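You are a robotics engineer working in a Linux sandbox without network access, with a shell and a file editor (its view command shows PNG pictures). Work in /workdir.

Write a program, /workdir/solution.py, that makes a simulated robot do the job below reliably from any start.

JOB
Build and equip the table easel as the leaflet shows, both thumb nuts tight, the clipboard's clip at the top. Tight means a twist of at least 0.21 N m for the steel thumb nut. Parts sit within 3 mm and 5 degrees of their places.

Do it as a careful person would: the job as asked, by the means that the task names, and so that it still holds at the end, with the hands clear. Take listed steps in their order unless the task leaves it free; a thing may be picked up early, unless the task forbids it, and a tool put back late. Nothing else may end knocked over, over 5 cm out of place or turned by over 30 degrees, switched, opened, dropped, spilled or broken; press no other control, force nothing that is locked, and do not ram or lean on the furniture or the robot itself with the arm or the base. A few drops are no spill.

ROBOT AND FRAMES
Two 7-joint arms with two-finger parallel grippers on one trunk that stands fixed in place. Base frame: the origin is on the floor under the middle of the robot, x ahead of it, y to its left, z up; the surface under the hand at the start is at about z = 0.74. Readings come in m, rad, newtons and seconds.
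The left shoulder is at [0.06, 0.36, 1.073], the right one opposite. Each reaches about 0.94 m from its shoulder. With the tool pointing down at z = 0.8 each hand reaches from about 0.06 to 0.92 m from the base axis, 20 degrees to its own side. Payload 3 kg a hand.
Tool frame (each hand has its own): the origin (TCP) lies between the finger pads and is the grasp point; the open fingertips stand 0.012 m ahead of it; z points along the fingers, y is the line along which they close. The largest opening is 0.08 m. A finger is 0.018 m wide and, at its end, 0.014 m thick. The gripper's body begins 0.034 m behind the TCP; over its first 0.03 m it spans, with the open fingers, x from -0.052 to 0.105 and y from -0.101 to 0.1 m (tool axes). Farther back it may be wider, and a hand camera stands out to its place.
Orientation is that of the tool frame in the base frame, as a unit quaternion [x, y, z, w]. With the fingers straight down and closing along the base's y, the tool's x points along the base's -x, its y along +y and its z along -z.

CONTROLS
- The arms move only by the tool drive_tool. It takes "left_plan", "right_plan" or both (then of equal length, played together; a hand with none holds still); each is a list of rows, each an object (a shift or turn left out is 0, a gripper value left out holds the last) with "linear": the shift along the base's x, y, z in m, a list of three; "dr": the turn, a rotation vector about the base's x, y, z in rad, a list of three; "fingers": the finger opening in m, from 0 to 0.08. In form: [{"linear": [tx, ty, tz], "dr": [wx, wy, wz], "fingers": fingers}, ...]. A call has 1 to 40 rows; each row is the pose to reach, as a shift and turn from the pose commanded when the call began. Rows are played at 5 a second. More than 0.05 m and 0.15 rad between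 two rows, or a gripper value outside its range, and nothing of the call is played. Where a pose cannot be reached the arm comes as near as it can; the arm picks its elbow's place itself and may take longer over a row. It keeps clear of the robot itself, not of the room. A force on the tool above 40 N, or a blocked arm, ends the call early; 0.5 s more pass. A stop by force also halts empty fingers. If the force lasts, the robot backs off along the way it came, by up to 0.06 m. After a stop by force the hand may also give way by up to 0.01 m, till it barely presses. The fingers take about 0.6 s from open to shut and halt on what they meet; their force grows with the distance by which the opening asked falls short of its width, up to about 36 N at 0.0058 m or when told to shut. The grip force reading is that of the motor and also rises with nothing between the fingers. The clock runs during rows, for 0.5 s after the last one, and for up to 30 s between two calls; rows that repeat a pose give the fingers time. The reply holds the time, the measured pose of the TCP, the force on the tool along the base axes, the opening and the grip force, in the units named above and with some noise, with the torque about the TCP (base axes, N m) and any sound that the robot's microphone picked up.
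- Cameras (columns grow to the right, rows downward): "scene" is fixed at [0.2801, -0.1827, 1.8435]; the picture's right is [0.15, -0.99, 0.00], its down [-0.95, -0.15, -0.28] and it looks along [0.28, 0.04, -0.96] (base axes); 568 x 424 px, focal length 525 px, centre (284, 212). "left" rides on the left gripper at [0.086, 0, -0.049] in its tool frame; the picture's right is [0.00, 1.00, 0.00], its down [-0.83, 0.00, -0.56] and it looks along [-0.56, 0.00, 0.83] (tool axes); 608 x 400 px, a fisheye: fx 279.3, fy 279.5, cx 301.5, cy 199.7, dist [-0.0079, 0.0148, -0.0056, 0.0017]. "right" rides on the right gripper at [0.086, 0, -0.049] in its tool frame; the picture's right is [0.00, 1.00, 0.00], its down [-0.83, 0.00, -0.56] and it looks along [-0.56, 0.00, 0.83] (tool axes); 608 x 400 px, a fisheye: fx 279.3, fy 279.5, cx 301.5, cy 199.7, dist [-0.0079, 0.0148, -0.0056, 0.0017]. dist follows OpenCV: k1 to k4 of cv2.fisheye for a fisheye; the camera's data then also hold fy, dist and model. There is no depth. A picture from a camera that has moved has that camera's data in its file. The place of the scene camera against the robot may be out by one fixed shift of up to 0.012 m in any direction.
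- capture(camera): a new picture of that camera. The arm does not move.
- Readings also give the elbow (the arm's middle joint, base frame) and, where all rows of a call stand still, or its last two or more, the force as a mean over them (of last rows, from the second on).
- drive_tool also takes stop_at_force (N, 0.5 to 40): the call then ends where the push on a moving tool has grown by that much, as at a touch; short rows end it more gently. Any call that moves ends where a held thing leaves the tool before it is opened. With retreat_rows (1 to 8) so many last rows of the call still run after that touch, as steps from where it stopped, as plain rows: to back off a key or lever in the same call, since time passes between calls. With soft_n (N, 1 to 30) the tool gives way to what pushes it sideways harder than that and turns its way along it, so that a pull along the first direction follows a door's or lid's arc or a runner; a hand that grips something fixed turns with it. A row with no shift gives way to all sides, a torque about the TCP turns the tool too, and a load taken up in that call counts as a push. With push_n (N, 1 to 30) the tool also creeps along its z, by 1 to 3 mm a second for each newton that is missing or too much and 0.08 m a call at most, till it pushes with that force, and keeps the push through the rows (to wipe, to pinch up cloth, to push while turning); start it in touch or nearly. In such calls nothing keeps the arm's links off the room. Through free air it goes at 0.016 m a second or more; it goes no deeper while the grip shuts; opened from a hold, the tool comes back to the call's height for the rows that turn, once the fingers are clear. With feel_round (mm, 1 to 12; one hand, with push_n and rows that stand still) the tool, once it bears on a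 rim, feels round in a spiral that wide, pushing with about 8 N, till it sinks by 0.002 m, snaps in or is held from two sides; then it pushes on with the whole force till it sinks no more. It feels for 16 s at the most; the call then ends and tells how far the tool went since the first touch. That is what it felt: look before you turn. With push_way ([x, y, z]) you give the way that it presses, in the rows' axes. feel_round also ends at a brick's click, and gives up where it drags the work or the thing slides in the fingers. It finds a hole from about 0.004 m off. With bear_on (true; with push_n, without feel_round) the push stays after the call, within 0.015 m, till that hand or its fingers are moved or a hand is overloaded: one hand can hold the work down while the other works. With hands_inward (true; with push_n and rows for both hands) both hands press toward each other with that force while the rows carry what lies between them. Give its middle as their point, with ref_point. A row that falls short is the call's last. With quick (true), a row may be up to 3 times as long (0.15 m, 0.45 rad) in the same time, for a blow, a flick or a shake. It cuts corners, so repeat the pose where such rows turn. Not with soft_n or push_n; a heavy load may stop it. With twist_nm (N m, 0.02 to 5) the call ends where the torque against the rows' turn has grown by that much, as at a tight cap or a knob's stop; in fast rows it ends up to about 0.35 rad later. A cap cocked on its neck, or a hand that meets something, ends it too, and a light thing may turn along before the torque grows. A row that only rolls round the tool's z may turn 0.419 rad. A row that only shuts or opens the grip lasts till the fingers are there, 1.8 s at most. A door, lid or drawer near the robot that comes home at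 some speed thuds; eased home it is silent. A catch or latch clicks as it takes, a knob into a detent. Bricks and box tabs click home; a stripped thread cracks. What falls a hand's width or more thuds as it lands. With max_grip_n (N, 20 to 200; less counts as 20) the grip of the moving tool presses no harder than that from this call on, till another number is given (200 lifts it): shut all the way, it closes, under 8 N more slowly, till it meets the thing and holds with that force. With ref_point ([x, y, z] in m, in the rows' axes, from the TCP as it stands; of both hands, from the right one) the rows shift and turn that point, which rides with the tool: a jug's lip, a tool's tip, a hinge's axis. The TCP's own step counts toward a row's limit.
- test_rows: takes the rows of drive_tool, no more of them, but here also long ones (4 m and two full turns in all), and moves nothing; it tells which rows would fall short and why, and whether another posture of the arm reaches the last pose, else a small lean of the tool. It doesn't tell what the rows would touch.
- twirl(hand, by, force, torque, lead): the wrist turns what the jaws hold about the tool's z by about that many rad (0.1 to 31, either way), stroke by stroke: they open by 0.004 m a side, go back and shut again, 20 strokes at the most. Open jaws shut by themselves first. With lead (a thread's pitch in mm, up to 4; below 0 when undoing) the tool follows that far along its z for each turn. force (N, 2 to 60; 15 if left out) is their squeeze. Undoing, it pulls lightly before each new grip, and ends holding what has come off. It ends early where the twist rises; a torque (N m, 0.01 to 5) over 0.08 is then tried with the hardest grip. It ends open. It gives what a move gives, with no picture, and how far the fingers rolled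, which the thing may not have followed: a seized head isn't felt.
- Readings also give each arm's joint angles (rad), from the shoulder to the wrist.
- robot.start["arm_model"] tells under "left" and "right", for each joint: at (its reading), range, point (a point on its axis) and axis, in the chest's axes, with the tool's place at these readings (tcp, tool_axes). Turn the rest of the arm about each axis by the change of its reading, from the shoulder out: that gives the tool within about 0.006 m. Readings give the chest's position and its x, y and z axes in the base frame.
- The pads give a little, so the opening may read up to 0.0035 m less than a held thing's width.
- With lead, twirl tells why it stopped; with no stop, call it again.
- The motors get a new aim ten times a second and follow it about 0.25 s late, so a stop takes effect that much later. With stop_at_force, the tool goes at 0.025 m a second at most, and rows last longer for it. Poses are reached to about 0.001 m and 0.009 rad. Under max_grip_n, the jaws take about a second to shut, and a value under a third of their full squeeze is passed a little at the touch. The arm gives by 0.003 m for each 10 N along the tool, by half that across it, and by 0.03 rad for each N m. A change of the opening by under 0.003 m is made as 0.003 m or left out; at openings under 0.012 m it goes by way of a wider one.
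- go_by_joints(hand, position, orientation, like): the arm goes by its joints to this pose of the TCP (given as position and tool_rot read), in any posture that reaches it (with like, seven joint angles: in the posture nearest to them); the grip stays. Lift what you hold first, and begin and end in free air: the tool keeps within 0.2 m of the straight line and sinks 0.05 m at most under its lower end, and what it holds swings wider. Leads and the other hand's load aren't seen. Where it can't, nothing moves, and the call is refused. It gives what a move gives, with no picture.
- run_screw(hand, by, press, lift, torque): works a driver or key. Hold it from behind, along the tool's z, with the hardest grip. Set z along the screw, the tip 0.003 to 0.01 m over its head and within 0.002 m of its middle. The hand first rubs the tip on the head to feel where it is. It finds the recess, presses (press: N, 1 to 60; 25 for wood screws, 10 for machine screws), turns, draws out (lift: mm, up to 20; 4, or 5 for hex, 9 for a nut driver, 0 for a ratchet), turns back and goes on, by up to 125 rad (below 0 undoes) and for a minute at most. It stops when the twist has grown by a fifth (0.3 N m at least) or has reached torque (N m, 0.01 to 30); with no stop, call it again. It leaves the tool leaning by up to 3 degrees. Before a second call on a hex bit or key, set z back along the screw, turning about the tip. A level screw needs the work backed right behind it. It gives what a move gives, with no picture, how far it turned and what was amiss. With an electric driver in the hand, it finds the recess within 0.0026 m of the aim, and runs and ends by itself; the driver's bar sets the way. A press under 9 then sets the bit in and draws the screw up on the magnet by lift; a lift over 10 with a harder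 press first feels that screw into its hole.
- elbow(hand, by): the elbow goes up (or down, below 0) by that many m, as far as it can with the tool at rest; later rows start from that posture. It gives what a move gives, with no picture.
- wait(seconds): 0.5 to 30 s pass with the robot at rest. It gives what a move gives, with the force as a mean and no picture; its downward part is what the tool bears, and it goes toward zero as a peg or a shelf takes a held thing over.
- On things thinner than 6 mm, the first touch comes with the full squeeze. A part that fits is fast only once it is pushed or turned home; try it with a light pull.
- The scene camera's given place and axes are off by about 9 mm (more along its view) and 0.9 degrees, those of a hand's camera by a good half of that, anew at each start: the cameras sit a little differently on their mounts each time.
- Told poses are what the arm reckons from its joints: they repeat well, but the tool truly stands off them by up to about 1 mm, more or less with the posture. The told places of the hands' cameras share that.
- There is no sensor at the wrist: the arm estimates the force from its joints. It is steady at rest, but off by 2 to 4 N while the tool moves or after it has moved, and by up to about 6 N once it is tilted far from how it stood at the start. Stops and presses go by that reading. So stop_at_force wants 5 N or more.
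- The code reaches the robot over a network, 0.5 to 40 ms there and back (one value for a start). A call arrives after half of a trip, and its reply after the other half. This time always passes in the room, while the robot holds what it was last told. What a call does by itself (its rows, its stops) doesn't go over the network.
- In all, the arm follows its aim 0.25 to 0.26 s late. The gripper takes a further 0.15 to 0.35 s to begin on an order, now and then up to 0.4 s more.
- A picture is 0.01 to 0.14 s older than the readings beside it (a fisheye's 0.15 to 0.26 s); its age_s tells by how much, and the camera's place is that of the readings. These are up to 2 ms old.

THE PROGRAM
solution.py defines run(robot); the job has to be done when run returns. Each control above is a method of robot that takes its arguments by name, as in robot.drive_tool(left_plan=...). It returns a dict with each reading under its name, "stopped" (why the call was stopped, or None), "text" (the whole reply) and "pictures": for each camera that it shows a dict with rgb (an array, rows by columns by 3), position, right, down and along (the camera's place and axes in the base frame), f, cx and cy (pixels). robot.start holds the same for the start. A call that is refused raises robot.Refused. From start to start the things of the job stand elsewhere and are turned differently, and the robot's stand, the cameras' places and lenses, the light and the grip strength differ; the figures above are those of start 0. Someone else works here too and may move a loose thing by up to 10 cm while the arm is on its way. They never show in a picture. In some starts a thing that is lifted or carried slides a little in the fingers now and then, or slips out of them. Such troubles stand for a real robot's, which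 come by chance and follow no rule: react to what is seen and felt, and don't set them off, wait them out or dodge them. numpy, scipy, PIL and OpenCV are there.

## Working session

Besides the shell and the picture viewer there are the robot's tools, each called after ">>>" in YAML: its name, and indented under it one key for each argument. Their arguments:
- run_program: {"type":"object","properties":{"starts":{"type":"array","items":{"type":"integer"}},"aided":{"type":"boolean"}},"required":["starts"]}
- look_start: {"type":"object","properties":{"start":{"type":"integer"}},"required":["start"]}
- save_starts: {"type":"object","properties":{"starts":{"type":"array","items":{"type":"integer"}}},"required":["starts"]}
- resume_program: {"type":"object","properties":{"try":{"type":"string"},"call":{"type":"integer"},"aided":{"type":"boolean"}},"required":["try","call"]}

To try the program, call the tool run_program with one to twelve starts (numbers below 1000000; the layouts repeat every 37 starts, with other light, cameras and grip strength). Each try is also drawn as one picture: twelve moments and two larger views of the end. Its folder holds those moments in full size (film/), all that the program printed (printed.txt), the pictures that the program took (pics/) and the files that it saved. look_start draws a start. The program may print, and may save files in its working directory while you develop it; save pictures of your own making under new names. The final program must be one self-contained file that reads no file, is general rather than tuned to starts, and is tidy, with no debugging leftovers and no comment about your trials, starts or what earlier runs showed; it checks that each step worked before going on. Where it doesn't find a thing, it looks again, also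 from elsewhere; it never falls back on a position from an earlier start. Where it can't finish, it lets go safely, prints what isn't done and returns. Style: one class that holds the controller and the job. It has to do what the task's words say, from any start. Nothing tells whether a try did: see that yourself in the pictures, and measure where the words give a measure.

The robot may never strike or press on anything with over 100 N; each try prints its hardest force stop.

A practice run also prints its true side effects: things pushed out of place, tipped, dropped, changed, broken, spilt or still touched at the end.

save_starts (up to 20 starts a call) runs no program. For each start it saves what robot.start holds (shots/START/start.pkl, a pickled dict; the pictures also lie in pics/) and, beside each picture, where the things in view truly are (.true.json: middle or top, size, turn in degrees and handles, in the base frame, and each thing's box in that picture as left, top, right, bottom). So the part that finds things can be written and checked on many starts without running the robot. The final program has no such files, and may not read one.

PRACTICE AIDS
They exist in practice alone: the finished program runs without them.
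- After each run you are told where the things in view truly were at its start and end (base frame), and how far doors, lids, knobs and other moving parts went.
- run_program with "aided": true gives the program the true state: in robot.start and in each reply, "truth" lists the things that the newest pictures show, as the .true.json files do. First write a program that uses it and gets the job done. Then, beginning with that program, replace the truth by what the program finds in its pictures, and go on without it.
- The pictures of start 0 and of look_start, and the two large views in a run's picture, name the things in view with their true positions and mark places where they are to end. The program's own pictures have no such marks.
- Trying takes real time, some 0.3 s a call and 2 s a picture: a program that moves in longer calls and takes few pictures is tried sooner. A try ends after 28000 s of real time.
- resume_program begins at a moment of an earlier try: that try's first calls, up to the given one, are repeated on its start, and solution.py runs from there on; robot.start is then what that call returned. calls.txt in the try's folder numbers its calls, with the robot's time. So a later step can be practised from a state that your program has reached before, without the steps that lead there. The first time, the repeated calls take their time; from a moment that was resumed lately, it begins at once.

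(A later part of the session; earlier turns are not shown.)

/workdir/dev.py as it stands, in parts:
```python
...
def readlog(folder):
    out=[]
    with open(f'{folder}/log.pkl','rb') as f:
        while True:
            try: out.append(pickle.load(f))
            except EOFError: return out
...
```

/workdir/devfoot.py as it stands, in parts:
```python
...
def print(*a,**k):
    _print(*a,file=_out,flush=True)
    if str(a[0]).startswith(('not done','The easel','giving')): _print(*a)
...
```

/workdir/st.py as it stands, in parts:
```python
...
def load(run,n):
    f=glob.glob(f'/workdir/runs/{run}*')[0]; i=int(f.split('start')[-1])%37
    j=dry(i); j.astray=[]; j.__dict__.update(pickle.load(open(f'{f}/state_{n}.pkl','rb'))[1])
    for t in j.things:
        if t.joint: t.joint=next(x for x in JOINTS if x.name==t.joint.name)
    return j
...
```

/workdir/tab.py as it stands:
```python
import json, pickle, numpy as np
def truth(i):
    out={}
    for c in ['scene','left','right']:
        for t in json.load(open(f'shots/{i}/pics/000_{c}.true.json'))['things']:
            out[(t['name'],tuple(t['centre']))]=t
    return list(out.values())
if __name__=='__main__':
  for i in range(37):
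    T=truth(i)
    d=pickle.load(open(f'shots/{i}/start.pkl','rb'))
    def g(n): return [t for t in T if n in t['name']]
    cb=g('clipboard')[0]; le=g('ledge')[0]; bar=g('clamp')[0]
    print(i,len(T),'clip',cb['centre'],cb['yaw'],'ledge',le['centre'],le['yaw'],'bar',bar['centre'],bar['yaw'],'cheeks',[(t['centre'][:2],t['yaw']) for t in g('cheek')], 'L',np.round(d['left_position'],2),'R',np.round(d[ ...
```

```bash
cd /workdir; cat src/g_arrange.py src/h_job.py
```

```text
    # ------------------------------------------------------------ making room

    def above(self, level, *without):
        """The solids that rise above a level of the stand, given in millimetres."""
        return [s for s in self.solids(*without) if s.corners[:, 2].max() > self.stand[2, 3] + (level + 2.5) * MM]

    def loose(self, *kinds):
        return [thing for thing in self.things if not thing.joint and thing.kind in kinds]

    def spots(self, thing, keep_off=(), on_plate=True):
        """Free places for a thing, as pairs of its pose and the room round it."""
        model = SHAPES[thing.kind]
        if thing.kind in ("cheek", "clipboard"):
            racks = [self.stand @ T for kind, T in RACKED + RESTS if kind == thing.kind]
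            return [(T, 0.03) for T in racks if distance(thing.kind, shift(z=2 * MM) @ T, self.solids(thing)) > 0.2 * MM]
        rim = np.vstack([model.edges[:, :3], [(0, 0, 0)]]) * (1, 1, 0)
        half = np.abs(rim).max(0) / MM + 4
        home = moved(self.stand, PLATE.solids[:1])
        fields = [(self.stand, MAT, (-210, 130), (-487, 412), home + list(keep_off))]
        if thing.kind not in ROUND:
            fields.append((self.stand, -6, (-100, 125), (247 - half[1], 287 + half[1]), keep_off))
        elif on_plate:
            holes = [box((-71, 71), (y - 7, y + 7), (0, 1)) for y in (-70, 70)] + [box((-104, 24), (-190, -138), (0, 1))]
            fields.append((self.plate, 0, (-112, 70), (-198, 122), moved(self.plate, holes)))
        found = []
        for frame, level, xs, ys, extra in fields:
            places = grid(np.arange(xs[0] + half[0], xs[1] - half[0], 12), np.arange(ys[0] + half[1], ys[1] - half[1], 12), [level]) * MM
            room = room_around(frame, self.above(level, thing) + list(extra))(places[:, None] + rim).min(1)
            inside = np.minimum(places[:, :2] / MM - (xs[0], ys[0]) - half[:2], (xs[1], ys[1]) - half[:2] - places[:, :2] / MM).min(1)
            found += [(frame @ pose(at), min(gap, 0.035, (20 + edge) * MM)) for at, gap, edge in zip(places, room, inside) if gap > 8 * MM]
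        return found

    def stretch(self, arms, kind, poses):
        """How far the nearest of the arms has to stretch for its plainest grip on a part at each of the poses."""
        grip = min(GRIPS[kind], key=lambda grip: grip.cost)
        return np.min([posture(arm, poses @ grip.T).stretch for arm in arms], 0)

    def shelve(self, thing, takers, accept, keep_off=(), on_plate=True):
        """Moves a thing to a free spot that passes a test, within easy reach of one of the takers.  Tells whether it did.

        It ends upright if it can, else on its side.
        """
        givers = [arm for arm in self.arms if arm.load is thing] or [arm for arm in self.arms if self.plan(thing, thing.T, arms=[arm])]
        spots = self.spots(thing, keep_off, on_plate)
        if not givers or not spots:
            return False
        poses = np.array([T for T, _ in spots])
        costs = norm((poses - thing.T)[:, :2, 3], axis=1) - 8 * np.array([room for _, room in spots])
        costs += sum(8 * np.maximum(self.stretch(arms, thing.kind, poses) - 0.65, 0) for arms in (givers, takers))
        for tilts in SETTLING.get(thing.kind, [(0, 0)]) if thing.T[2, 2] < 0.95 else [(0, 0)]:
            cost = costs.copy()
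            for heading in np.arange(32 if any(tilts) else 16) * 135 * DEG:
                spot = rest = best = poses[cost.argmin()]
                cost[norm((poses - best)[:, :2, 3], axis=1) < 0.03] += 10
                if any(tilts):
                    spot, rest = (resting(thing.kind, turn(z=heading) @ turn(y=a * DEG), best[:3, 3], best[2, 3]) for a in tilts)
                plan = self.plan(thing, spot, arms=givers)
                if plan and accept(rest):
                    self.trace("shelve", thing.kind, plan.arm.name, mm(inv(self.stand) @ spot), mm(plan.grip.T @ DOWN), rest)
                    if not plan.arm.load:
                        self.pick(plan)
                        plan = self.plan(thing, spot) or plan
                    self.set_down(plan)
                    return True
        return False

    def relay(self, thing, seat):
        """Sets a thing down where and how a hand can take it to its seat; a nut on its side, where it can be righted.

        Failing that it goes to where both hands can take it.
        """
        def handy(rest):
            if thing.kind == "nut" and rest[2, 2] < 0.5:
                middle = apply(rest, middle_of("nut"))
                leaning = (resting("nut", turn(z=a) @ turn(y=24 * DEG), middle, middle[2] - 13.8 * MM) for a in np.arange(4) * np.pi / 2)
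                return any(self.plan(thing, goal, rest) for goal in leaning)
            return self.plan(thing, seat, rest)

        def in_the_open(rest):
            return all(self.plan(thing, rest, rest, [arm]) for arm in self.arms)

        return (self.shelve(thing, [arm for arm in self.arms if self.plan(thing, seat, seat, [arm])] or self.arms, handy)
                or not in_the_open(thing.T) and self.shelve(thing, self.arms, in_the_open))

    def drag(self, thing):
        """Draws a flat thing to where it can be gripped.  Tells whether it did."""
        model, solids = SHAPES[thing.kind], self.solids(thing)
        headings = np.arange(0, 360, 22.5) * DEG if thing.kind in ROUND else [np.pi]
        for length, heading in grid(np.arange(0.02, 0.18, 0.015), headings):
            way = length * self.stand[:3, :3] @ (np.cos(heading), np.sin(heading), 0)
            stages = [pose(share * way + 2 * MM * UP) for share in np.linspace(0, 1, 8)]
            if any(distance(thing.kind, T @ thing.T, solids) < 0.3 * MM for T in stages[1:]):
                continue
            end = pose(way) @ thing.T
            if thing.kind in ROUND and abs(floor_under(end[:3, 3], solids, 0.003) - end[2, 3]) > 2 * MM:
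                continue
            if not all(self.plan(thing, T, T) for T in (pose(0.75 * way) @ thing.T, end)):
                continue
            options = [(strain(arm, np.array(stages) @ thing.T @ hold.T).max() + 0.3 * hold.cost, arm, hold)
                       for arm in self.arms for hold in DRAGS[thing.kind]]
            for cost, arm, hold in sorted(options, key=lambda option: option[0]):
                tool, own = thing.T @ hold.T, moved(thing.T, model.solids)
                if np.isfinite(cost) and all(leeway(arm, T @ tool, hold.width, solids + moved(T @ shift(z=-MM), own)) >= 0 for T in stages):
                    self.trace("drag", thing.kind, arm.name, way, mm(hold.T @ DOWN))
                    self.pull(arm, thing, hold, way)
                    return True
        return False

    def pull(self, arm, thing, hold, way):
        """Pinches a thing or presses on it, and slides it along a way."""
        self.travel(arm, thing.T @ hold.T @ shift(z=-0.03), 0.03)
        self.check_place(thing, arm)
        self.go(arm, thing.T @ hold.T @ shift(z=-0.008), stride=8 * MM, rest=4, fingers=hold.width)
        if hold.width:
            self.creep(arm, thing.T @ hold.T)
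            self.set_fingers(arm, 0, max_grip_n=20)
            start = shift(z=1.5 * MM) @ arm.tool
        else:
            start = shift(z=-2.5 * MM) @ thing.T @ hold.T
        self.go(arm, start, pose(way) @ start, stride=4 * MM)
        if hold.width:
            self.release(arm, hold.width)
        else:
            self.go(arm, shift(z=0.03) @ arm.tool, stride=8 * MM)
            self.set_fingers(arm, 0.03)
        self.lay(thing, pose(way) @ thing.T)
        self.check_place(thing, arm)

    def unblock(self, thing):
        """Makes a thing grippable: drags it clear or moves a neighbour away.  Tells whether it did."""
        if thing.kind in DRAGS and self.drag(thing):
            return True
        around = moved(thing.T, [cylinder(35, (0, 1))])
        for other in sorted(self.loose(*ROUND, "bar", "slat"), key=lambda other: norm((other.T - thing.T)[:3, 3]))[:6]:
            def helps(*spots):
                added = [Record(kind=other.kind, T=spot, seat=None, joint=None) for spot in spots]
                return self.supposing(self.plate, lambda: self.plan(thing, thing.T, without=[other]), added)

            if other is not thing and helps() and self.shelve(other, self.arms, helps, around, on_plate=False):
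                return True
        return False

    # ------------------------------------------------------------ moving the plate

    def survey_stances(self):
        """For each stance of the plate, what it costs to slide it there and how many loose things lie there."""
        fixed = moved(self.stand, STAND.solids[1:])
        fixed += [s for thing in self.things if thing.seat is None and thing.kind not in ROUND
                  for s in moved(thing.T, SHAPES[thing.kind].solids)]
        rims = np.einsum("...ij,pj->...pi", STANCES[..., :2, :2], PLATE_RIM[:, :2]) + STANCES[..., None, :2, 3]
        margin = room_around(self.stand, fixed)(rims).min(-1)
        crowd = sum(in_plate_way(STANCES, inv(self.stand) @ thing.T, thing.kind) for thing in self.loose(*ROUND) if thing.seat is None)
        toll = 0.3 + (7 * MM / (margin + 1e-5)) ** 3 + 0.3 * crowd
        borne = np.all((STANCES[..., 0, :] @ PLATE_LOADS.T) > -195 * MM, -1)
        toll[(margin < 2 * MM) | ~borne] = np.inf
        cost = np.full(toll.shape, np.inf)
        cost[nearest_stance(inv(self.stand) @ self.plate)] = 0
        for _ in range(100):
            cost = np.minimum(cost, ndimage.grey_erosion(cost, structure=-STRIDES, mode="constant", cval=np.inf) + toll)
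        return Record(cost=cost, crowd=crowd, margin=margin)

    def overreach(self, joint, plates, arms=None):
        """The stretch that a joint asks for with the plate at these poses; the clamp's parts ask for that of the nuts."""
        joints = NUT_JOINTS if joint.kind in ("bar", "washer", "nut") else [joint]
        return np.max([self.stretch(arms or self.arms, one.kind, plates @ one.seat) for one in joints], 0)

    def supposing(self, plate, test, added=()):
        """The result of a test with the plate standing at a pose, and with some things added."""
        present, things = self.plate, self.things
        self.things = things + list(added)
        self.set_plate(plate)
        result = test()
        self.things = things
        self.set_plate(present)
        return result

    def bring_in_reach(self, joint, accept, arms=None):
        """Slides the plate to the handiest stance in which a joint is within reach and that passes a test."""
        found = self.survey_stances()
        stretch = self.overreach(joint, self.stand @ STANCES, arms)
        score = 0.5 * found.cost + 5 * found.crowd + 40 * norm(STANCES - np.eye(4), axis=(-1, -2)) * (joint.kind == "tape")
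        score += 4 * (np.maximum(stretch - 0.68, 0) / 0.01) ** 2 + np.where(found.margin > 6 * MM, 0, np.inf)
        for _ in range(20):
            best = np.unravel_index(score.argmin(), score.shape)
            if not np.isfinite(score[best]):
                break
            score[tuple(slice(max(0, i - 2), i + 3) for i in best)] = np.inf
            if self.supposing(self.stand @ STANCES[best], accept):
                return self.slide_plate(plate_way(found.cost, best, inv(self.stand) @ self.plate))
        raise RuntimeError(f"the {joint.name} is out of reach wherever the plate stands")

    def plate_offset(self, goal):
        """How far the plate's farthest point is from a goal."""
        return norm((apply(self.plate, PLATE_RIM) - apply(goal, PLATE_RIM))[:, :2], axis=1).max()

    def restore_plate(self):
        cost, home = self.survey_stances().cost, nearest_stance(np.eye(4))
        if not np.isfinite(cost[home]):
            raise RuntimeError("the plate has no way back")
        self.slide_plate(plate_way(cost, home, inv(self.stand) @ self.plate), 1.2 * MM)

    def clear_way(self, way):
        """Moves the loose things out of the plate's way, and washers and nuts to where they can be gripped afterwards."""
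        swept = [s for T in way for s in moved(self.stand @ T, PLATE.solids[:1])]
        end = self.stand @ way[-1]
        clamp = [Record(kind=joint.kind, T=end @ joint.seat, seat=None, joint=None) for joint in JOINTS if joint.kind in ("bar", "nut")]

        def grippable(thing, spot):
            probe = Record(kind=thing.kind)
            self.lay(probe, spot)
            later = spot if probe.seat is None else end @ probe.seat
            return self.supposing(end, lambda: self.plan(thing, later, later), clamp)

        for thing in self.loose(*ROUND):
            needed = thing.kind in ("washer", "nut")
            in_way = thing.seat is None and in_plate_way(way, inv(self.stand) @ thing.T, thing.kind).any()
            if in_way or needed and not grippable(thing, thing.T):
                joint = next(joint for joint in JOINTS if joint.kind == thing.kind and not self.mounted(joint.name))
                takers = [min(self.arms, key=lambda arm: self.stretch([arm], thing.kind, end @ joint.seat))]
                if not self.shelve(thing, takers, lambda spot: grippable(thing, spot), swept, on_plate=needed):
                    if not self.plan(thing, thing.T) and self.unblock(thing):
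                        return self.clear_way(way)
                    if in_way:
                        raise RuntimeError(f"the {thing.kind} can't be moved out of the plate's way")
                if self.lost:
                    self.find_missing()
                    return self.clear_way(way)

    def handle_for(self, way):
        """The hand and the grip, in the plate's frame, with which the plate is best slid along a way."""
        holds = [(grip.T, grip) for grip in HANDLES["plate"]]
        holds += [(thing.seat @ grip.T, grip) for thing in self.mounted() for grip in HANDLES.get(thing.kind, ())]
        plates = self.stand @ way
        options = [(grip.cost / 2 + (wrenching(way, T[:3, 3]) / 0.06) ** 2 + strain(arm, plates @ T).max(), arm, T, grip.width + 0.012)
                   for arm in self.arms for T, grip in holds]
        riders = [thing for thing in self.things if thing.seat is not None]
        own = PLATE.solids[1:] + [s for thing in riders for s in moved(thing.seat, SHAPES[thing.kind].solids)]
        others = [s for thing in self.things if thing.seat is None for s in moved(thing.T, SHAPES[thing.kind].solids)]
        for cost, arm, T, opening in sorted(options, key=lambda option: option[0]):
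            if np.isfinite(cost) and all(leeway(arm, P @ T @ shift(z=-back), opening, others + moved(P, own)) >= 0
                                         for P in [*plates[::3], plates[-1]] for back in (0, 0.015, 0.035)):
                self.trace("handle", arm.name, mm(T @ DOWN), round(wrenching(way, T[:3, 3]), 3))
                return arm, T, opening
        raise RuntimeError("the plate can't be taken hold of")

    def slide_plate(self, way, tolerance=4 * MM):
        """Slides the plate along a way, measuring it as it goes."""
        self.trace("way", len(way), mm(way[-1]))
        self.clear_way(way)
        arm, handle, opening = self.handle_for(way)
        goals = list(self.stand @ way)
        self.travel(arm, self.plate @ handle @ shift(z=-0.035), opening)
        self.measure_easel(self.look(arm))
        self.go(arm, self.plate @ handle @ shift(z=-0.02), rest=1)
        try:
            if self.creep(arm, self.plate @ handle, 8, 4 * MM) and norm((arm.tool - self.plate @ handle)[:3, 3]) > 2 * MM:
                raise RuntimeError("the hand met something at the plate")
            self.set_fingers(arm, 0, max_grip_n=200)
            height = arm.tool[2, 3]
            for stage in range(len(goals) // 5 + 6):
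                self.measure_easel(self.look(arm))
                self.trace("plate", mm(inv(self.stand) @ self.plate), arm.opening, arm.force, arm.moment)
                ahead = goals[5 * stage + 1:5 * stage + 6]
                if not ahead and self.plate_offset(goals[-1]) < tolerance:
                    break
                if self.plate_offset(goals[min(5 * stage, len(goals) - 1)]) > 0.025:
                    raise RuntimeError("the plate doesn't follow the hand")
                hold = inv(levelled(self.plate)) @ arm.tool
                tools = [shift(z=height - (goal @ hold)[2, 3]) @ goal @ hold for goal in ahead or goals[-1:]]
                rows = [T for A, B in zip([arm.tool] + tools, tools) for T in between(arm, A, B, 4 * MM, 0.02)]
                self.drive(arm, rows + rows[-1:] * 2)
                self.set_plate(arm.tool @ inv(hold))
        except RuntimeError:
            self.doubt_all()
            raise
        finally:
            self.release(arm, opening)
        self.measure_easel(self.look(arm))
    # ------------------------------------------------------------ the job

    def is_done(self, joint):
        return bool(self.mounted(joint.name)) and (joint.kind != "nut" or joint.name in self.tight)

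    def advance(self, joint):
        """Takes the next step toward a joint: the joint itself, or whatever it needs first."""
        while self.doubted and not any(arm.load for arm in self.arms):
            thing = self.doubted.pop()
            self.verify(thing, thing.joint, [])
        self.find_missing()
        things, seat = self.loose(joint.kind) or self.mounted(joint.name), self.seat_of(joint)
        held = [arm.load for arm in self.arms if arm.load]

        def servable():
            return self.plan(things[0], self.seat_of(joint), self.seat_of(joint), without=self.mounted(joint.name))

        def direct():
            return [plan for plan in (self.plan(thing, self.seat_of(joint)) for thing in things) if plan]

        if held:
            held[0].tries += 1
            plan = held[0].kind == joint.kind and held[0].tries < 3 and not self.doubted and self.plan(held[0], seat)
            return self.mount(joint, plan) if plan else self.put_away(held[0])
        for thing in self.loose(joint.kind):
            if norm((thing.T - seat)[:3, 3]) < 8 * MM and self.misfit(thing, joint) < 0.8:
                return self.verify(thing, joint, [])
        if joint.kind in ("slat", CUPS[0]) and self.restored.count(joint.kind) < 2 and self.plate_offset(self.stand) > 3 * MM:
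            self.restored.append(joint.kind)
            return self.restore_plate()
        if joint.kind in ("bar", "washer", "nut") and self.overreach(joint, self.plate) > 0.705 or not servable():
            return self.bring_in_reach(joint, servable)
        if self.mounted(joint.name):
            return self.tighten(self.mounted(joint.name)[0])
        plans = direct()
        if plans:
            return self.mount(joint, min(plans, key=lambda plan: plan.cost))
        grippable = [thing for thing in things if self.plan(thing, thing.T)]
        if any(self.relay(thing, seat) for thing in grippable):
            return None
        if any(self.unblock(thing) for thing in things if not any(thing is other for other in grippable)):
            return None
        if not grippable and self.plate_offset(self.stand) > 0.02:
            return self.restore_plate()
        arms = [arm for arm in self.arms if any(self.plan(thing, thing.T, arms=[arm]) for thing in grippable)]
        return self.bring_in_reach(joint, direct, arms)

    def put_away(self, thing):
        """Sets a held thing down anywhere free."""
        if not self.shelve(thing, self.arms, lambda spot: True):
            raise RuntimeError(f"there is no place for the {thing.kind}")

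    def recover(self):
        """After a failed step: notes what has left the fingers, draws the hands back and looks for the plate if it has gone."""
        for arm in self.arms:
            if not arm.parked:
                self.drive(arm, [arm.tool] * 3)
                if arm.load:
                    try:
                        self.measure_load(arm, self.look(arm))
                    except RuntimeError:
                        self.put_away(arm.load)
                cramped = self.gap(arm, arm.tool, arm.opening, self.solids()) < 4 * MM
                if (self.astray or cramped) and (arm.tool - self.stand)[2, 3] < 0.17:
                    self.go(arm, shift(z=0.07 if self.astray else 0.03) @ arm.tool, stride=8 * MM)
        if self.astray:
            self.measure_easel(self.look_at(apply(self.plate, (0, -0.04, 0)), 0.3, unlike=self.astray[1:]), 0.1)

    def persist(self, step, finished, patience=8):
        """Repeats a step till it has done its work, recovering from each failure."""
        failures = 0
        for _ in range(5 * patience):
            if finished():
                return
            try:
                if failures:
                    self.recover()
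                step()
            except (RuntimeError, self.robot.Refused) as trouble:
                print("trouble:", trouble)
                failures += 1
                if failures >= patience:
                    break
        raise RuntimeError("a step failed too often")

    def inspect(self):
        """Looks at the finished easel and checks the parts that lie in the open."""
        views = []
        for target in ((0.02, -0.13, 0.03), (-0.02, 0.02, 0.08)):
            views.insert(0, self.look_at(apply(self.plate, target), 0.22, unlike=[view.T[:3, 2] for view in views]))
            self.measure_easel(views[0])
        for thing in self.mounted():
            if thing.kind in ("peg", "clipboard", "tape", *CUPS):
                self.verify(thing, thing.joint, showing(views, apply(thing.T, middle_of(thing.kind)), self.solids(thing)))
        self.checked = True

    def next_joint(self):
        return next((joint for joint in JOINTS if not self.is_done(joint)), None)

    def finish(self):
        """Lets go of whatever is held and takes both hands away."""
        for arm in self.arms:
            for step in (self.recover, lambda: arm.load and self.put_away(arm.load), lambda: self.park(arm)):
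                try:
                    step()
                except (RuntimeError, self.robot.Refused) as trouble:
                    print("trouble:", trouble)

    def run(self):
        try:
            self.persist(self.find_kit, lambda: self.ready, 3)
            for _ in range(len(JOINTS) + 16):
                joint = self.next_joint()
                if joint:
                    self.persist(lambda: self.advance(joint), lambda: self.next_joint() is not joint)
                    self.trace("DONE", joint.name)
                else:
                    self.persist(self.inspect, lambda: self.checked or self.next_joint(), 3)
        except (RuntimeError, self.robot.Refused) as trouble:
            print("giving up:", trouble)
        if self.ready:
            self.finish()
        undone = [joint.name for joint in JOINTS if not self.is_done(joint)]
        print("not done: " + ", ".join(undone) if undone else "The easel is built and equipped.")


def run(robot):
    EaselJob(robot).run()
```

```bash
cd /workdir; cat ev.sh pr.sh dr.sh; cat dry.py; cat st.py; cat rows.py; ls runs | tail -20
```

```text
#!/bin/bash
# ev.sh RUN [from to]: main events
./pr.sh $1 ${2:-0} ${3:-99999} | grep "trouble\|shelve\|drag\|way \|felt\|SOUND\|giving\|REACH\|^== .*[kpre] TRUE\|^== .*nut" | sed 's/TRUE.*//; s/\[\[.*//; s/cpu=[0-9]* //; s/felt \(\[[^]]*\]\).*/felt \1/' | cut -c1-110 | uniq | tr '\n' ';' | sed 's/;== /; /g; s/  */ /g'; echo
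#!/bin/bash
# pr.sh RUN [from] [to] [all]
d=$(ls -d runs/$1 runs/$1* 2>/dev/null | head -1); f=$d/trace.txt; [ -f $f ] || f=$d/printed.txt
awk -v a=${2:-0} -v b=${3:-99999} '{ if (match($0,/\[[0-9]+\]/)) n=substr($0,RSTART+1,RLENGTH-2)+0; if (n>=a && n<=b) print }' $f | if [ -z "$4" ]; then grep -v '^   \[[0-9]*\] [a-z ]* sup \(0\.[789]\|1\.\)' | grep -v '\] \(error\|after\|turned\|seated\|sits\) '; else cat; fi | sed 's/; the commanded pose.*//; s/doubt.*//; s/  */ /g' | cut -c1-170
#!/bin/bash
# dr.sh [flags] -- starts
fl=""; while [[ "$1" == -* ]]; do fl="$fl $1"; shift; done
export OMP_NUM_THREADS=1 OPENBLAS_NUM_THREADS=1
printf "%s\n" "$@" | xargs -P 2 -I{} sh -c "python dry.py $fl {} > v/d{}.txt 2>&1"
for i in "$@"; do cat v/d$i.txt | uniq | sed 's/  */ /g' | cut -c1-600; done
import sys,traceback
from fake import *
VERB='-v' in sys.argv
class Dry(EaselJob):
    def drive(s,arm,poses,fingers=None,**o):
        arm.parked=False
        for A,B in zip([arm.tool]+poses,poses):
            if norm((A-B)[:3,3])>0.0501 or norm(untwist(A@inv(B))[3:])>0.1501: s.log.append(f'BIGROW {sys._getframe(1).f_code.co_name} {mm(inv(A)@B)}')
        st=max(posture(arm,T).stretch for T in poses)
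        if st>0.714: s.log.append(f'REACH {st:.3f} {sys._getframe(2).f_code.co_name}')
        s.t+=len(poses)*0.2+0.6; arm.tool=poses[-1]
        if fingers is not None: arm.opening=fingers or s.expect
        if arm.load: arm.load.T=arm.tool@arm.load.in_hand
    def pick(s,plan): s.expect=plan.grip.width; s.log.append(f'{plan.thing.kind[:4]}:{plan.arm.name[0]}') if VERB else 0; super().pick(plan); s.expect=0
    def look(s,arm): return Record(T=arm.tool@arm.mount,tool=arm.tool)
    def measure_easel(s,*a): s.set_plate(s.plate)
    def persist(s,a,b,c=2): super().persist(a,b,c+2)
    def measure_load(s,*a): pass
    def measure_thing(s,*a): return True
    def ease_in(s,joint,arm,seat): s.go(arm,s.aim(arm,seat)); return True
    def find_missing(s):
        for t in s.lost: s.things.append(t); s.lay(t,s.rest)
        s.lost=[]
    def inspect(s): s.checked=True
    def trace(s,tag,*a):
        if tag in('shelve',): s.log.append(f'shelve {a[0]} {a[1][0]} {a[2][:3].round().astype(int)}'+(f' tilt {a[2][3:].round()}' if norm(a[2][3:5])>5 else '')); s.rest=a[4]
        if tag=='drag': s.log.append(f'drag {a[0]} {a[1][0]} {(a[2][:2]*1000).round()}')
        if tag=='handle': s.log.append(f'by {a[0][0]} {a[1][:3].round().astype(int)} {a[2]}')
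        if tag=='DONE' and s.mounted(a[0]): pickle.dump({k:v for k,v in s.__dict__.items() if k!='robot'},open(f'/workdir/v/dry_{s.i}.pkl','wb'))
        if tag=='way': s.log.append(f'PLATE {a[1][[0,1,5]]}')
        if tag=='stroke' and (a[1]<16 or VERB): s.log.append(f'stroke {a[0][0]} {a[1]}')
        if tag=='DONE' and VERB: print(f'  {a[0]} t={s.t:.0f} cpu={time.process_time()-s.c0:.0f}',s.log); s.log.clear()
def dry(i,resume=False):
    j=fake(i); j.__class__=Dry; j.log=[]; j.t=0; j.ready=True; j.expect=0; j.robot.Refused=KeyError; j.i=i
    if resume:
        j.__dict__.update(pickle.load(open(f'/workdir/v/dry_{i}.pkl','rb')))
        for t in j.things:
            if t.joint: t.joint=next(x for x in JOINTS if x.name==t.joint.name)
    j.c0=time.process_time(); return j
for i in map(int,[a for a in sys.argv[1:] if a.isdigit()]):
    j=dry(i,'-r' in sys.argv)
    print(i,mm(j.plate)[:2],flush=True)
    try: j.run()
    except Exception: traceback.print_exc()
    print(f'   t={j.t:.0f} cpu={time.process_time()-j.c0:.0f}','; '.join(j.log),flush=True)
import sys; _a=sys.argv; sys.argv=_a[:1]
from dry import *
sys.argv=_a
def load(run,n):
    f=glob.glob(f'/workdir/runs/{run}*')[0]; i=int(f.split('start')[-1])%37
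    j=dry(i); j.astray=[]; j.__dict__.update(pickle.load(open(f'{f}/state_{n}.pkl','rb'))[1])
    for t in j.things:
        if t.joint: t.joint=next(x for x in JOINTS if x.name==t.joint.name)
    return j
def why(j,w,P,table=None,every=False):
    for a in j.arms:
        S=j.solids(w)+moved(P,SHAPES[w.kind].solids); seen=0
        for i,g in enumerate(table or GRIPS[w.kind]):
            T=P@g.T; p=posture(a,T)
            if T[2,2]<-0.43 and abs(T[2,1])<0.4 and (j.jaws_for(a,T,g.width,S) or every) and p.stretch<0.75 and seen<14:
                seen+=1; print(' ',a.name,i,'axis',T[:3,2],'cam',T[:3,0],'in part',g.T[:3,2],'strain',strain(a,T).round(2),'st %.3f bend %.2f roll %.2f sw %.2f'%(p.stretch,p.bend,p.roll,p.swivel),j.jaws_for(a,T,g.width,S),'lee %.1f'%(1000*leeway(a,T,g.width+4*MM,S)))
# rows.py RUN n : the rows of a call with posture estimates
from dev import *
import sys
f=glob.glob(f'runs/{sys.argv[1]}*')[0]; N=int(sys.argv[2]); L=readlog(f)
off=min([int(x.split('_')[-1][:-4]) for x in glob.glob(f+'/view_*.pkl')])-[i for i,(n,kw,r) in enumerate(L) if n=='capture'][0]
st=L[0][2]; i=N-off; n,kw,r=L[i]; h='left' if 'left_plan' in kw else 'right'; prev=next(x[2] for x in L[:i][::-1] if h+'_position' in x[2])
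arm=Record(name=h,side=1 if h=='left' else -1,shoulder=np.array([0.06,0.36*(1 if h=='left' else -1),1.073]),load=None)
T0=pose(prev[h+'_position'],Rotation.from_quat(prev[h+'_tool_rot']).as_matrix())
print('joints',prev[h+'_joint angles'],'->',r[h+'_joint angles'],'dt',r['time_s']-prev['time_s'])
for row in kw[h+'_plan'][::int(sys.argv[3]) if len(sys.argv)>3 else 1]:
    T=turn(*row['dr'])@T0; T[:3,3]=T0[:3,3]+row['linear']; p=posture(arm,T)
    print((T[:3,3]*1000).round(),'ax',T[:3,2],'head %.0f str %.3f roll %.2f bend %.2f swiv %.2f'%(heading_of(arm,T)/DEG,p.stretch,p.roll,p.bend,p.swivel))
print(r['text'][:900])
018_start26
019_start4
020_start4
021_start4
022_start1
023_start1
024_start1
025_start1
026_start0
026_start14
026_start16
026_start20
026_start6
026_start9
027_start38
027_start40
027_start43
027_start51
027_start53
027_start57
```

```bash
cd /workdir; cat > /tmp/j.py <<'E'
from dev import *
import sys
for f in sorted(glob.glob('runs/027*')):
    L=readlog(f)
    print(f,len(L))
    for h in('left','right'):
        Q=[(i,np.array(r[h+'_joint angles'])) for i,(n,kw,r) in enumerate(L) if h+'_joint angles' in r]
        A=np.array([q for _,q in Q])
        print('  ',h,'min',A.min(0).round(2),'max',A.max(0).round(2))
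        bad=[i for i,q in Q if abs(q[0])>1.2 or abs(q[2])>1.2]
        if bad: print('     bad from',bad[0],'to',bad[-1],len(bad))
    del L
am=pickle.load(open('runs/027_start38/log.pkl','rb'))[2]['arm_model']
for h in am: print(h,am[h]['range'],am[h]['at'])
E
PYTHONPATH=. python /tmp/j.py
```

```text
Traceback (most recent call last):
  File "/tmp/j.py", line 1, in <module>
    from dev import *
  File "/workdir/dev.py", line 3, in <module>
    if os.path.exists(f'/workdir/src/{_f}.py'): exec(compile(open(f'/workdir/src/{_f}.py').read(),_f,'exec'))
                                                ~~~~^^^^^^^^^^^^^^^^^^^^^^^^^^^^^^^^^^^^^^^^^^^^^^^^^^^^^^^^^
  File "a_geom", line 10, in <module>
    u=project(view,crop[0]); r=crop[1]; im=cv2.getRectSubPix(im,(int(2*r*scale),int(2*r*scale)),(float(u[0]*scale),float(u[1]*scale)))
    ^^
ModuleNotFoundError: No module named 'cv2'
```

```bash
cd /workdir; echo "PP=$PYTHONPATH"; cp /tmp/j.py ./j1.py; python j1.py
```

```text
runs/027_start38 837
   left min [-2.61 -1.46  0.05  0.78 -1.03  0.57 -3.3 ] max [0.63 1.06 2.6  2.62 1.24 1.26 1.05]
     bad from 49 to 836 553
   right min [-0.38 -0.49 -0.91  0.83 -0.74  0.26 -2.61] max [1.17 1.25 0.53 2.61 0.56 1.17 0.99]
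runs/027_start40 688
   left min [-2.55 -0.8   0.15  0.84 -1.15  0.58 -2.39] max [0.43 1.32 2.45 2.61 0.61 1.15 2.01]
     bad from 566 to 687 71
   right min [-2.39 -1.16 -0.43  0.8  -0.87  0.5  -2.84] max [0.52 1.38 2.42 2.61 1.   1.28 1.04]
     bad from 643 to 687 31
runs/027_start43 766
   left min [-0.99 -0.42 -0.76  0.82 -1.08  0.48 -2.5 ] max [0.79 1.26 0.81 2.61 0.69 1.18 1.67]
   right min [-2.55 -1.12 -0.32  0.78 -1.34  0.41 -2.74] max [0.71 1.41 2.54 2.61 0.95 1.2  1.38]
     bad from 84 to 765 393
runs/027_start51 613
   left min [-0.33 -1.72 -2.18  1.02 -1.8   0.53 -2.39] max [2.86 1.25 0.3  2.62 0.77 1.3  0.96]
     bad from 543 to 612 50
   right min [-1.25 -0.46 -0.26  0.91 -1.17  0.24 -2.53] max [0.34 1.35 1.09 2.6  0.43 1.29 1.21]
     bad from 170 to 189 13
runs/027_start53 1316
   left min [-2.57 -1.3  -0.11  0.83 -1.12  0.53 -2.98] max [0.65 1.3  2.46 2.61 1.5  1.27 1.2 ]
     bad from 44 to 113 41
   right min [-1.04 -1.49 -2.29  0.77 -1.57  0.46 -2.76] max [2.86 1.4  1.13 2.61 0.58 1.78 1.54]
     bad from 1114 to 1315 104
runs/027_start57 471
   left min [-1.02 -0.38 -0.18  1.19 -1.04  0.51 -2.14] max [0.56 1.16 0.72 2.61 0.28 1.08 0.86]
   right min [-1.   -0.38 -0.27  1.09 -0.93  0.4  -2.51] max [0.52 1.18 0.97 2.61 0.27 1.14 1.16]
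left [[-2.86234, 2.86234], [-1.72788, 1.72788], [-2.86234, 2.86234], [0.10472, 3.03687], [-2.86234, 2.86234], [-0.57596, 3.12414], [-3.64774, 2.07694]] [0.14957, -0.16458, 0.10856, 2.29074, 0.02094, 1.01421, 0.24644]
right [[-2.86234, 2.86234], [-1.72788, 1.72788], [-2.86234, 2.86234], [0.10472, 3.03687], [-2.86234, 2.86234], [-0.57596, 3.12414], [-3.64774, 2.07694]] [0.09721, 0.09669, 0.01292, 2.01062, -0.00157, 1.03428, 0.10996]
```

```bash
cd /workdir; cat > j1.py <<'E'
from dev import *
import sys
np.set_printoptions(precision=2,suppress=True,linewidth=200)
for f in sorted(glob.glob('runs/02[67]*')):
    L=readlog(f)
    print(f,len(L))
    for h in('left','right'):
        Q=[(i,np.array(r[h+'_joint angles']),np.array(r[h+'_position'])) for i,(n,kw,r) in enumerate(L) if h+'_joint angles' in r]
        for (i,a,pa),(j,b,pb) in zip(Q,Q[1:]):
            if (abs(a[0])>1.3)!=(abs(b[0])>1.3): print('  ',h,j,'FLIP' if abs(b[0])>1.3 else 'back',pa,a[:4],'->',pb,b[:4])
    del L
E
python j1.py
```

```text
runs/026_start0 709
   left 42 FLIP [0.56 0.32 0.84] [-0.79  0.43  0.81  2.34] -> [0.44 0.52 1.  ] [-1.53 -0.67  1.1   2.56]
   right 499 FLIP [ 0.46 -0.48  1.  ] [-1.25 -0.51  0.94  2.58] -> [ 0.44 -0.52  1.  ] [-1.33 -0.51  0.93  2.58]
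runs/026_start14 618
   left 579 FLIP [ 0.63 -0.12  0.8 ] [ 1.08  1.22 -0.64  0.98] -> [0.44 0.52 1.  ] [ 2.    0.42 -2.4   2.6 ]
runs/026_start16 976
   right 869 FLIP [ 0.58 -0.16  0.83] [-0.42  0.61  0.78  2.15] -> [ 0.45 -0.49  1.  ] [-1.33 -0.55  0.99  2.57]
runs/026_start20 499
runs/026_start6 730
runs/026_start9 999
   left 429 FLIP [ 0.51 -0.13  0.83] [0.   1.05 1.02 1.68] -> [0.44 0.52 1.  ] [-2.24  0.94  1.93  2.53]
   left 554 back [0.44 0.52 1.  ] [-2.24  0.94  1.93  2.53] -> [0.72 0.2  0.8 ] [-0.62  1.24  1.13  1.6 ]
   left 621 FLIP [ 0.57 -0.08  0.84] [-0.13  1.1   1.12  1.74] -> [0.44 0.52 1.  ] [-2.15  1.13  1.9   2.51]
   left 736 back [0.49 0.4  0.94] [-1.73  1.2   1.71  2.48] -> [0.65 0.28 0.9 ] [-1.02  1.2   1.43  1.94]
   left 738 FLIP [0.65 0.28 0.9 ] [-1.02  1.2   1.43  1.94] -> [0.44 0.52 1.  ] [-2.14  1.16  1.9   2.5 ]
   left 760 back [0.44 0.52 1.  ] [-2.14  1.16  1.9   2.5 ] -> [0.71 0.34 0.9 ] [-0.98  1.13  1.31  1.74]
   left 762 FLIP [0.71 0.34 0.9 ] [-0.98  1.13  1.31  1.74] -> [0.48 0.49 0.89] [-1.89  1.09  1.57  2.49]
   left 764 back [0.48 0.49 0.89] [-1.89  1.09  1.57  2.49] -> [0.7  0.15 0.9 ] [-0.61  1.18  1.3   1.62]
   left 772 FLIP [ 0.39 -0.13  0.89] [-0.17  1.06  1.35  1.97] -> [0.44 0.52 1.  ] [-2.04  1.4   1.91  2.48]
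   left 804 back [0.49 0.3  0.9 ] [-1.47  1.15  1.58  2.49] -> [0.65 0.18 0.85] [-0.77  1.24  1.32  1.84]
   left 806 FLIP [0.65 0.18 0.85] [-0.77  1.24  1.32  1.84] -> [0.44 0.52 1.  ] [-2.05  1.4   1.91  2.49]
   left 873 back [0.49 0.4  0.94] [-1.69  1.42  1.74  2.47] -> [0.65 0.28 0.9 ] [-1.04  1.4   1.54  1.92]
   left 875 FLIP [0.65 0.28 0.9 ] [-1.04  1.4   1.54  1.92] -> [0.44 0.52 1.  ] [-2.05  1.41  1.91  2.48]
   left 895 back [0.44 0.52 1.  ] [-2.05  1.41  1.91  2.48] -> [0.71 0.34 0.9 ] [-1.01  1.33  1.46  1.73]
   left 897 FLIP [0.71 0.34 0.9 ] [-1.01  1.33  1.46  1.73] -> [0.48 0.49 0.9 ] [-1.88  1.34  1.61  2.48]
   left 899 back [0.48 0.49 0.9 ] [-1.88  1.34  1.61  2.48] -> [0.7  0.15 0.9 ] [-0.65  1.35  1.45  1.62]
   left 907 FLIP [ 0.39 -0.13  0.9 ] [-0.21  1.28  1.48  1.96] -> [0.44 0.52 1.  ] [-2.05  1.41  1.91  2.49]
runs/027_start38 837
   left 99 FLIP [0.44 0.52 1.  ] [-1.27 -0.47  0.87  2.58] -> [0.73 0.18 0.8 ] [-2.27 -1.01  2.38  1.55]
runs/027_start40 688
   left 566 FLIP [0.8  0.14 0.9 ] [-0.48  1.18  1.07  1.33] -> [0.44 0.52 1.  ] [-2.55  0.55  2.16  2.58]
   left 659 back [0.44 0.52 1.  ] [-2.42  0.66  2.05  2.56] -> [0.58 0.39 0.83] [-0.95  0.68  0.97  2.17]
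   left 676 FLIP [ 0.7  -0.13  0.83] [0.28 1.24 0.64 0.93] -> [0.44 0.52 1.  ] [-2.41  0.67  2.04  2.56]
   right 643 FLIP [ 0.44 -0.52  1.  ] [-1.01 -0.38  0.62  2.6 ] -> [0.6  0.13 0.82] [-1.78 -1.07  2.33  1.44]
runs/027_start43 766
   right 84 FLIP [ 0.78 -0.05  0.85] [-0.14  1.16  0.9   1.23] -> [ 0.47 -0.48  1.  ] [-2.43  0.5   2.15  2.55]
   right 498 back [ 0.44 -0.52  1.  ] [-1.32 -0.5   0.92  2.58] -> [ 0.73 -0.14  0.8 ] [-0.3   1.07  0.81  1.47]
   right 518 FLIP [ 0.73 -0.14  0.8 ] [-0.3   1.08  0.82  1.45] -> [ 0.44 -0.52  1.  ] [-1.31 -0.5   0.91  2.58]
   right 610 back [ 0.44 -0.52  1.  ] [-1.3  -0.49  0.9   2.58] -> [ 0.44 -0.52  1.  ] [-1.3  -0.49  0.9   2.58]
   right 716 FLIP [ 0.44 -0.52  1.  ] [-1.18 -0.43  0.78  2.59] -> [0.6  0.13 0.82] [-1.79 -1.03  2.35  1.5 ]
runs/027_start51 613
   left 543 FLIP [0.44 0.52 1.  ] [ 0.65 -0.59 -1.04  2.57] -> [0.81 0.2  0.81] [ 2.7  -1.31 -2.16  1.2 ]
   left 611 back [0.76 0.2  0.8 ] [ 2.45 -1.48 -1.87  1.47] -> [0.44 0.52 1.  ] [ 0.94 -1.01 -1.23  2.52]
runs/027_start53 1316
   left 44 FLIP [0.58 0.36 0.83] [-0.88  0.53  0.83  2.27] -> [0.44 0.52 1.  ] [-1.56 -0.7   1.12  2.55]
   left 74 back [0.65 0.   0.9 ] [-1.78 -0.99  2.05  1.58] -> [0.47 0.1  0.89] [-1.16 -0.69  1.76  2.39]
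   left 78 FLIP [ 0.47 -0.1   0.89] [-1.29 -0.87  2.    1.91] -> [0.44 0.52 1.  ] [-1.43 -0.57  1.01  2.57]
   left 114 back [0.44 0.52 1.  ] [-1.31 -0.5   0.9   2.59] -> [0.69 0.29 0.8 ] [-0.63  1.09  0.9   1.51]
   right 1124 FLIP [ 0.44 -0.52  1.  ] [ 0.74 -0.68 -1.11  2.56] -> [ 0.71 -0.3   0.84] [ 2.49 -0.84 -2.29  1.78]
   right 1315 back [0.48 0.1  0.91] [ 2.86 -1.45 -1.56  1.82] -> [ 0.44 -0.52  1.  ] [ 1.09 -1.41 -1.24  2.49]
runs/027_start57 471
```

```bash
cd /workdir; cp -r src src_bak5; cat ed.py; cat fake.py | head -40; cat stats.py; cat sv.py; cat dev.py
```

```text
def _p(f): return '/workdir/src/'+f+('' if f.endswith('.py') else '.py')
def sub(f,a,b):
    s=open(_p(f)).read(); assert s.count(a)==1,(f,s.count(a),a); open(_p(f),'w').write(s.replace(a,b))
def swap(f,start,end,new):
    s=open(_p(f)).read(); a=s.index(start); b=s.index(end,a+1) if end else len(s)
    open(_p(f),'w').write(s[:a]+new+s[b:])
import glob,time,pickle
exec(compile('\n\n'.join(open(f).read().rstrip()+'\n' for f in sorted(glob.glob('/workdir/src/*.py'))),'all','exec'))
from tab import truth
np.set_printoptions(precision=2,suppress=True,linewidth=200)
def mm(T): return np.r_[T[:3,3]*1000, untwist(T)[3:]/DEG].round(1)
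NAMES={'washer':'washer','nut':'nut','peg':'peg','tape':'tape','yellow':'yellow cup','blue':'blue cup'}
def fake(i):
    st=pickle.load(open(f'/workdir/shots/{i}/start.pkl','rb'))
    j=EaselJob(Record(start=st)); T=truth(i); le=[t for t in T if 'ledge' in t['name']][0]
    j.stand=j.plate=pose(np.array(le['centre'])-[.105,.277,.008])
    j.things=[Record(kind=k,T=j.stand@A,seat=None, joint=None) for k,A in RACKED+[('leaflet',place(165,-70))]]
    for t in T:
        for k,kind in NAMES.items():
            if k in t['name']:
                c=np.array(t['centre']); l=apply(inv(j.stand),c)
                R=turn(y=-t['tilt']*DEG) if l[0]<-0.205 or t['tilt']>80 else turn(x=-t['tilt']*DEG)
                if kind=='peg' and t['tilt']>80: R=turn(y=np.pi/2)
                if kind=='nut' and i==9: R=turn(z=39*DEG)@R
                j.things.append(Record(kind=kind)); j.lay(j.things[-1],pose(c)@R@pose(-middle_of(kind)))
    return j
import glob,re,collections,numpy as np,sys
D=collections.defaultdict(list)
for f in sorted(glob.glob('runs/'+sys.argv[1]+'*/trace.txt')):
    load=None
    for l in open(f,errors='ignore'):
        m=re.match(r'\s+\[(\d+)\] ([a-z ]+?) +sup ([\d.]+) n (\d+)',l)
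        if m:
            k=m[2]
            if k not in('load','easel','tip','slat') and not k.startswith('closer'): load=k
            if k=='slat' and load not in('peg',): load=k
            if k=='load': k='load '+str(load)
            D[k].append((float(m[3]),f.split('/')[1][4:],m[1]))
for k,v in sorted(D.items()):
    s=np.array([x[0] for x in v]); v.sort()
    print(f'{k:18s} n={len(s):4d} med {np.median(s):.2f} p5 {np.percentile(s,5):.2f} low',' '.join(f'{a}@{b[5:]}:{c}' for a,b,c in v[:6]))
# usage: sv.py run_folder n1 n2 ... [s=scale] [c=cols] [z] (z = centre crop)
from dev import *
import sys
f=glob.glob(f'runs/{sys.argv[1]}*')[0]; opts=dict(a.split('=') for a in sys.argv[2:] if '=' in a); ns=[int(a) for a in sys.argv[2:] if a.isdigit()]
caps=[r for n,kw,r in readlog(f) if n=='capture']; allv=sorted(int(x.split('_')[-1][:-4]) for x in glob.glob(f+'/view_*.pkl')); ims=[]
for n in ns:
    v=pickle.load(open(f'{f}/view_{n}.pkl','rb')); v.image=make_view(list(caps[allv.index(n)]['pictures'].values())[0]).image
    s=float(opts.get('s',1.25)); im=draw(v,[] if 'raw' in sys.argv else v.items,scale=s,gain=1.1)
    if 'z' in opts: z=int(opts['z']); cy=int(opts.get('y',200)); im=im[int(max(0,cy-z*0.75)*s):int((cy+z*0.75)*s),int((306-z)*s):int((306+z)*s)].copy()
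    cv2.putText(im,str(n),(5,22),0,0.8,(0,255,255),2); ims.append(im)
tile(ims,int(opts.get('c',2)))
import pickle, glob, os
for _f in ['a_geom','b_parts','c_vision','c_vision2','d_arm']:
    if os.path.exists(f'/workdir/src/{_f}.py'): exec(compile(open(f'/workdir/src/{_f}.py').read(),_f,'exec'))
def draw(view,items,scale=2,flip=True,crop=None,gain=1.2):
    im=cv2.resize(np.clip(view.image[...,::-1]*gain,0,255).astype(np.uint8),None,fx=scale,fy=scale,interpolation=cv2.INTER_CUBIC)
    for edges,col in items:
        for u in project(view,edges[:,:3]):
            cv2.circle(im,tuple(int(round(((x+0.5)*scale-0.5)*16)) for x in u),12,col,-1,cv2.LINE_AA,4)
    if crop is not None:
        u=project(view,crop[0]); r=crop[1]; im=cv2.getRectSubPix(im,(int(2*r*scale),int(2*r*scale)),(float(u[0]*scale),float(u[1]*scale)))
    return np.ascontiguousarray(im[::-1,::-1]) if flip else im
def tile(ims,cols,out='/workdir/v/m1.png'):
    ims=list(ims); H=max(i.shape[0] for i in ims); W=max(i.shape[1] for i in ims)
    ims=[cv2.copyMakeBorder(i,0,H-i.shape[0],0,W-i.shape[1],0) for i in ims]
    while len(ims)%cols: ims.append(ims[0]*0)
    cv2.imwrite(out,np.vstack([np.hstack(ims[i:i+cols]) for i in range(0,len(ims),cols)]))
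def readlog(folder):
    out=[]
    with open(f'{folder}/log.pkl','rb') as f:
        while True:
            try: out.append(pickle.load(f))
            except EOFError: return out
def survey(folder):
    stand,views=pickle.load(open(f'{folder}/views.pkl','rb'))
    caps=[r for n,kw,r in readlog(folder) if n=='capture'][-len(views):]
    for v,r in zip(views,caps): v.image=make_view(list(r['pictures'].values())[0]).image; v.hand=list(r['pictures'])[0]
    return stand,views
np.set_printoptions(precision=2,suppress=True,linewidth=200)
def mm(T): return np.r_[T[:3,3]*1000, untwist(T)[3:]/DEG].round(2)
```

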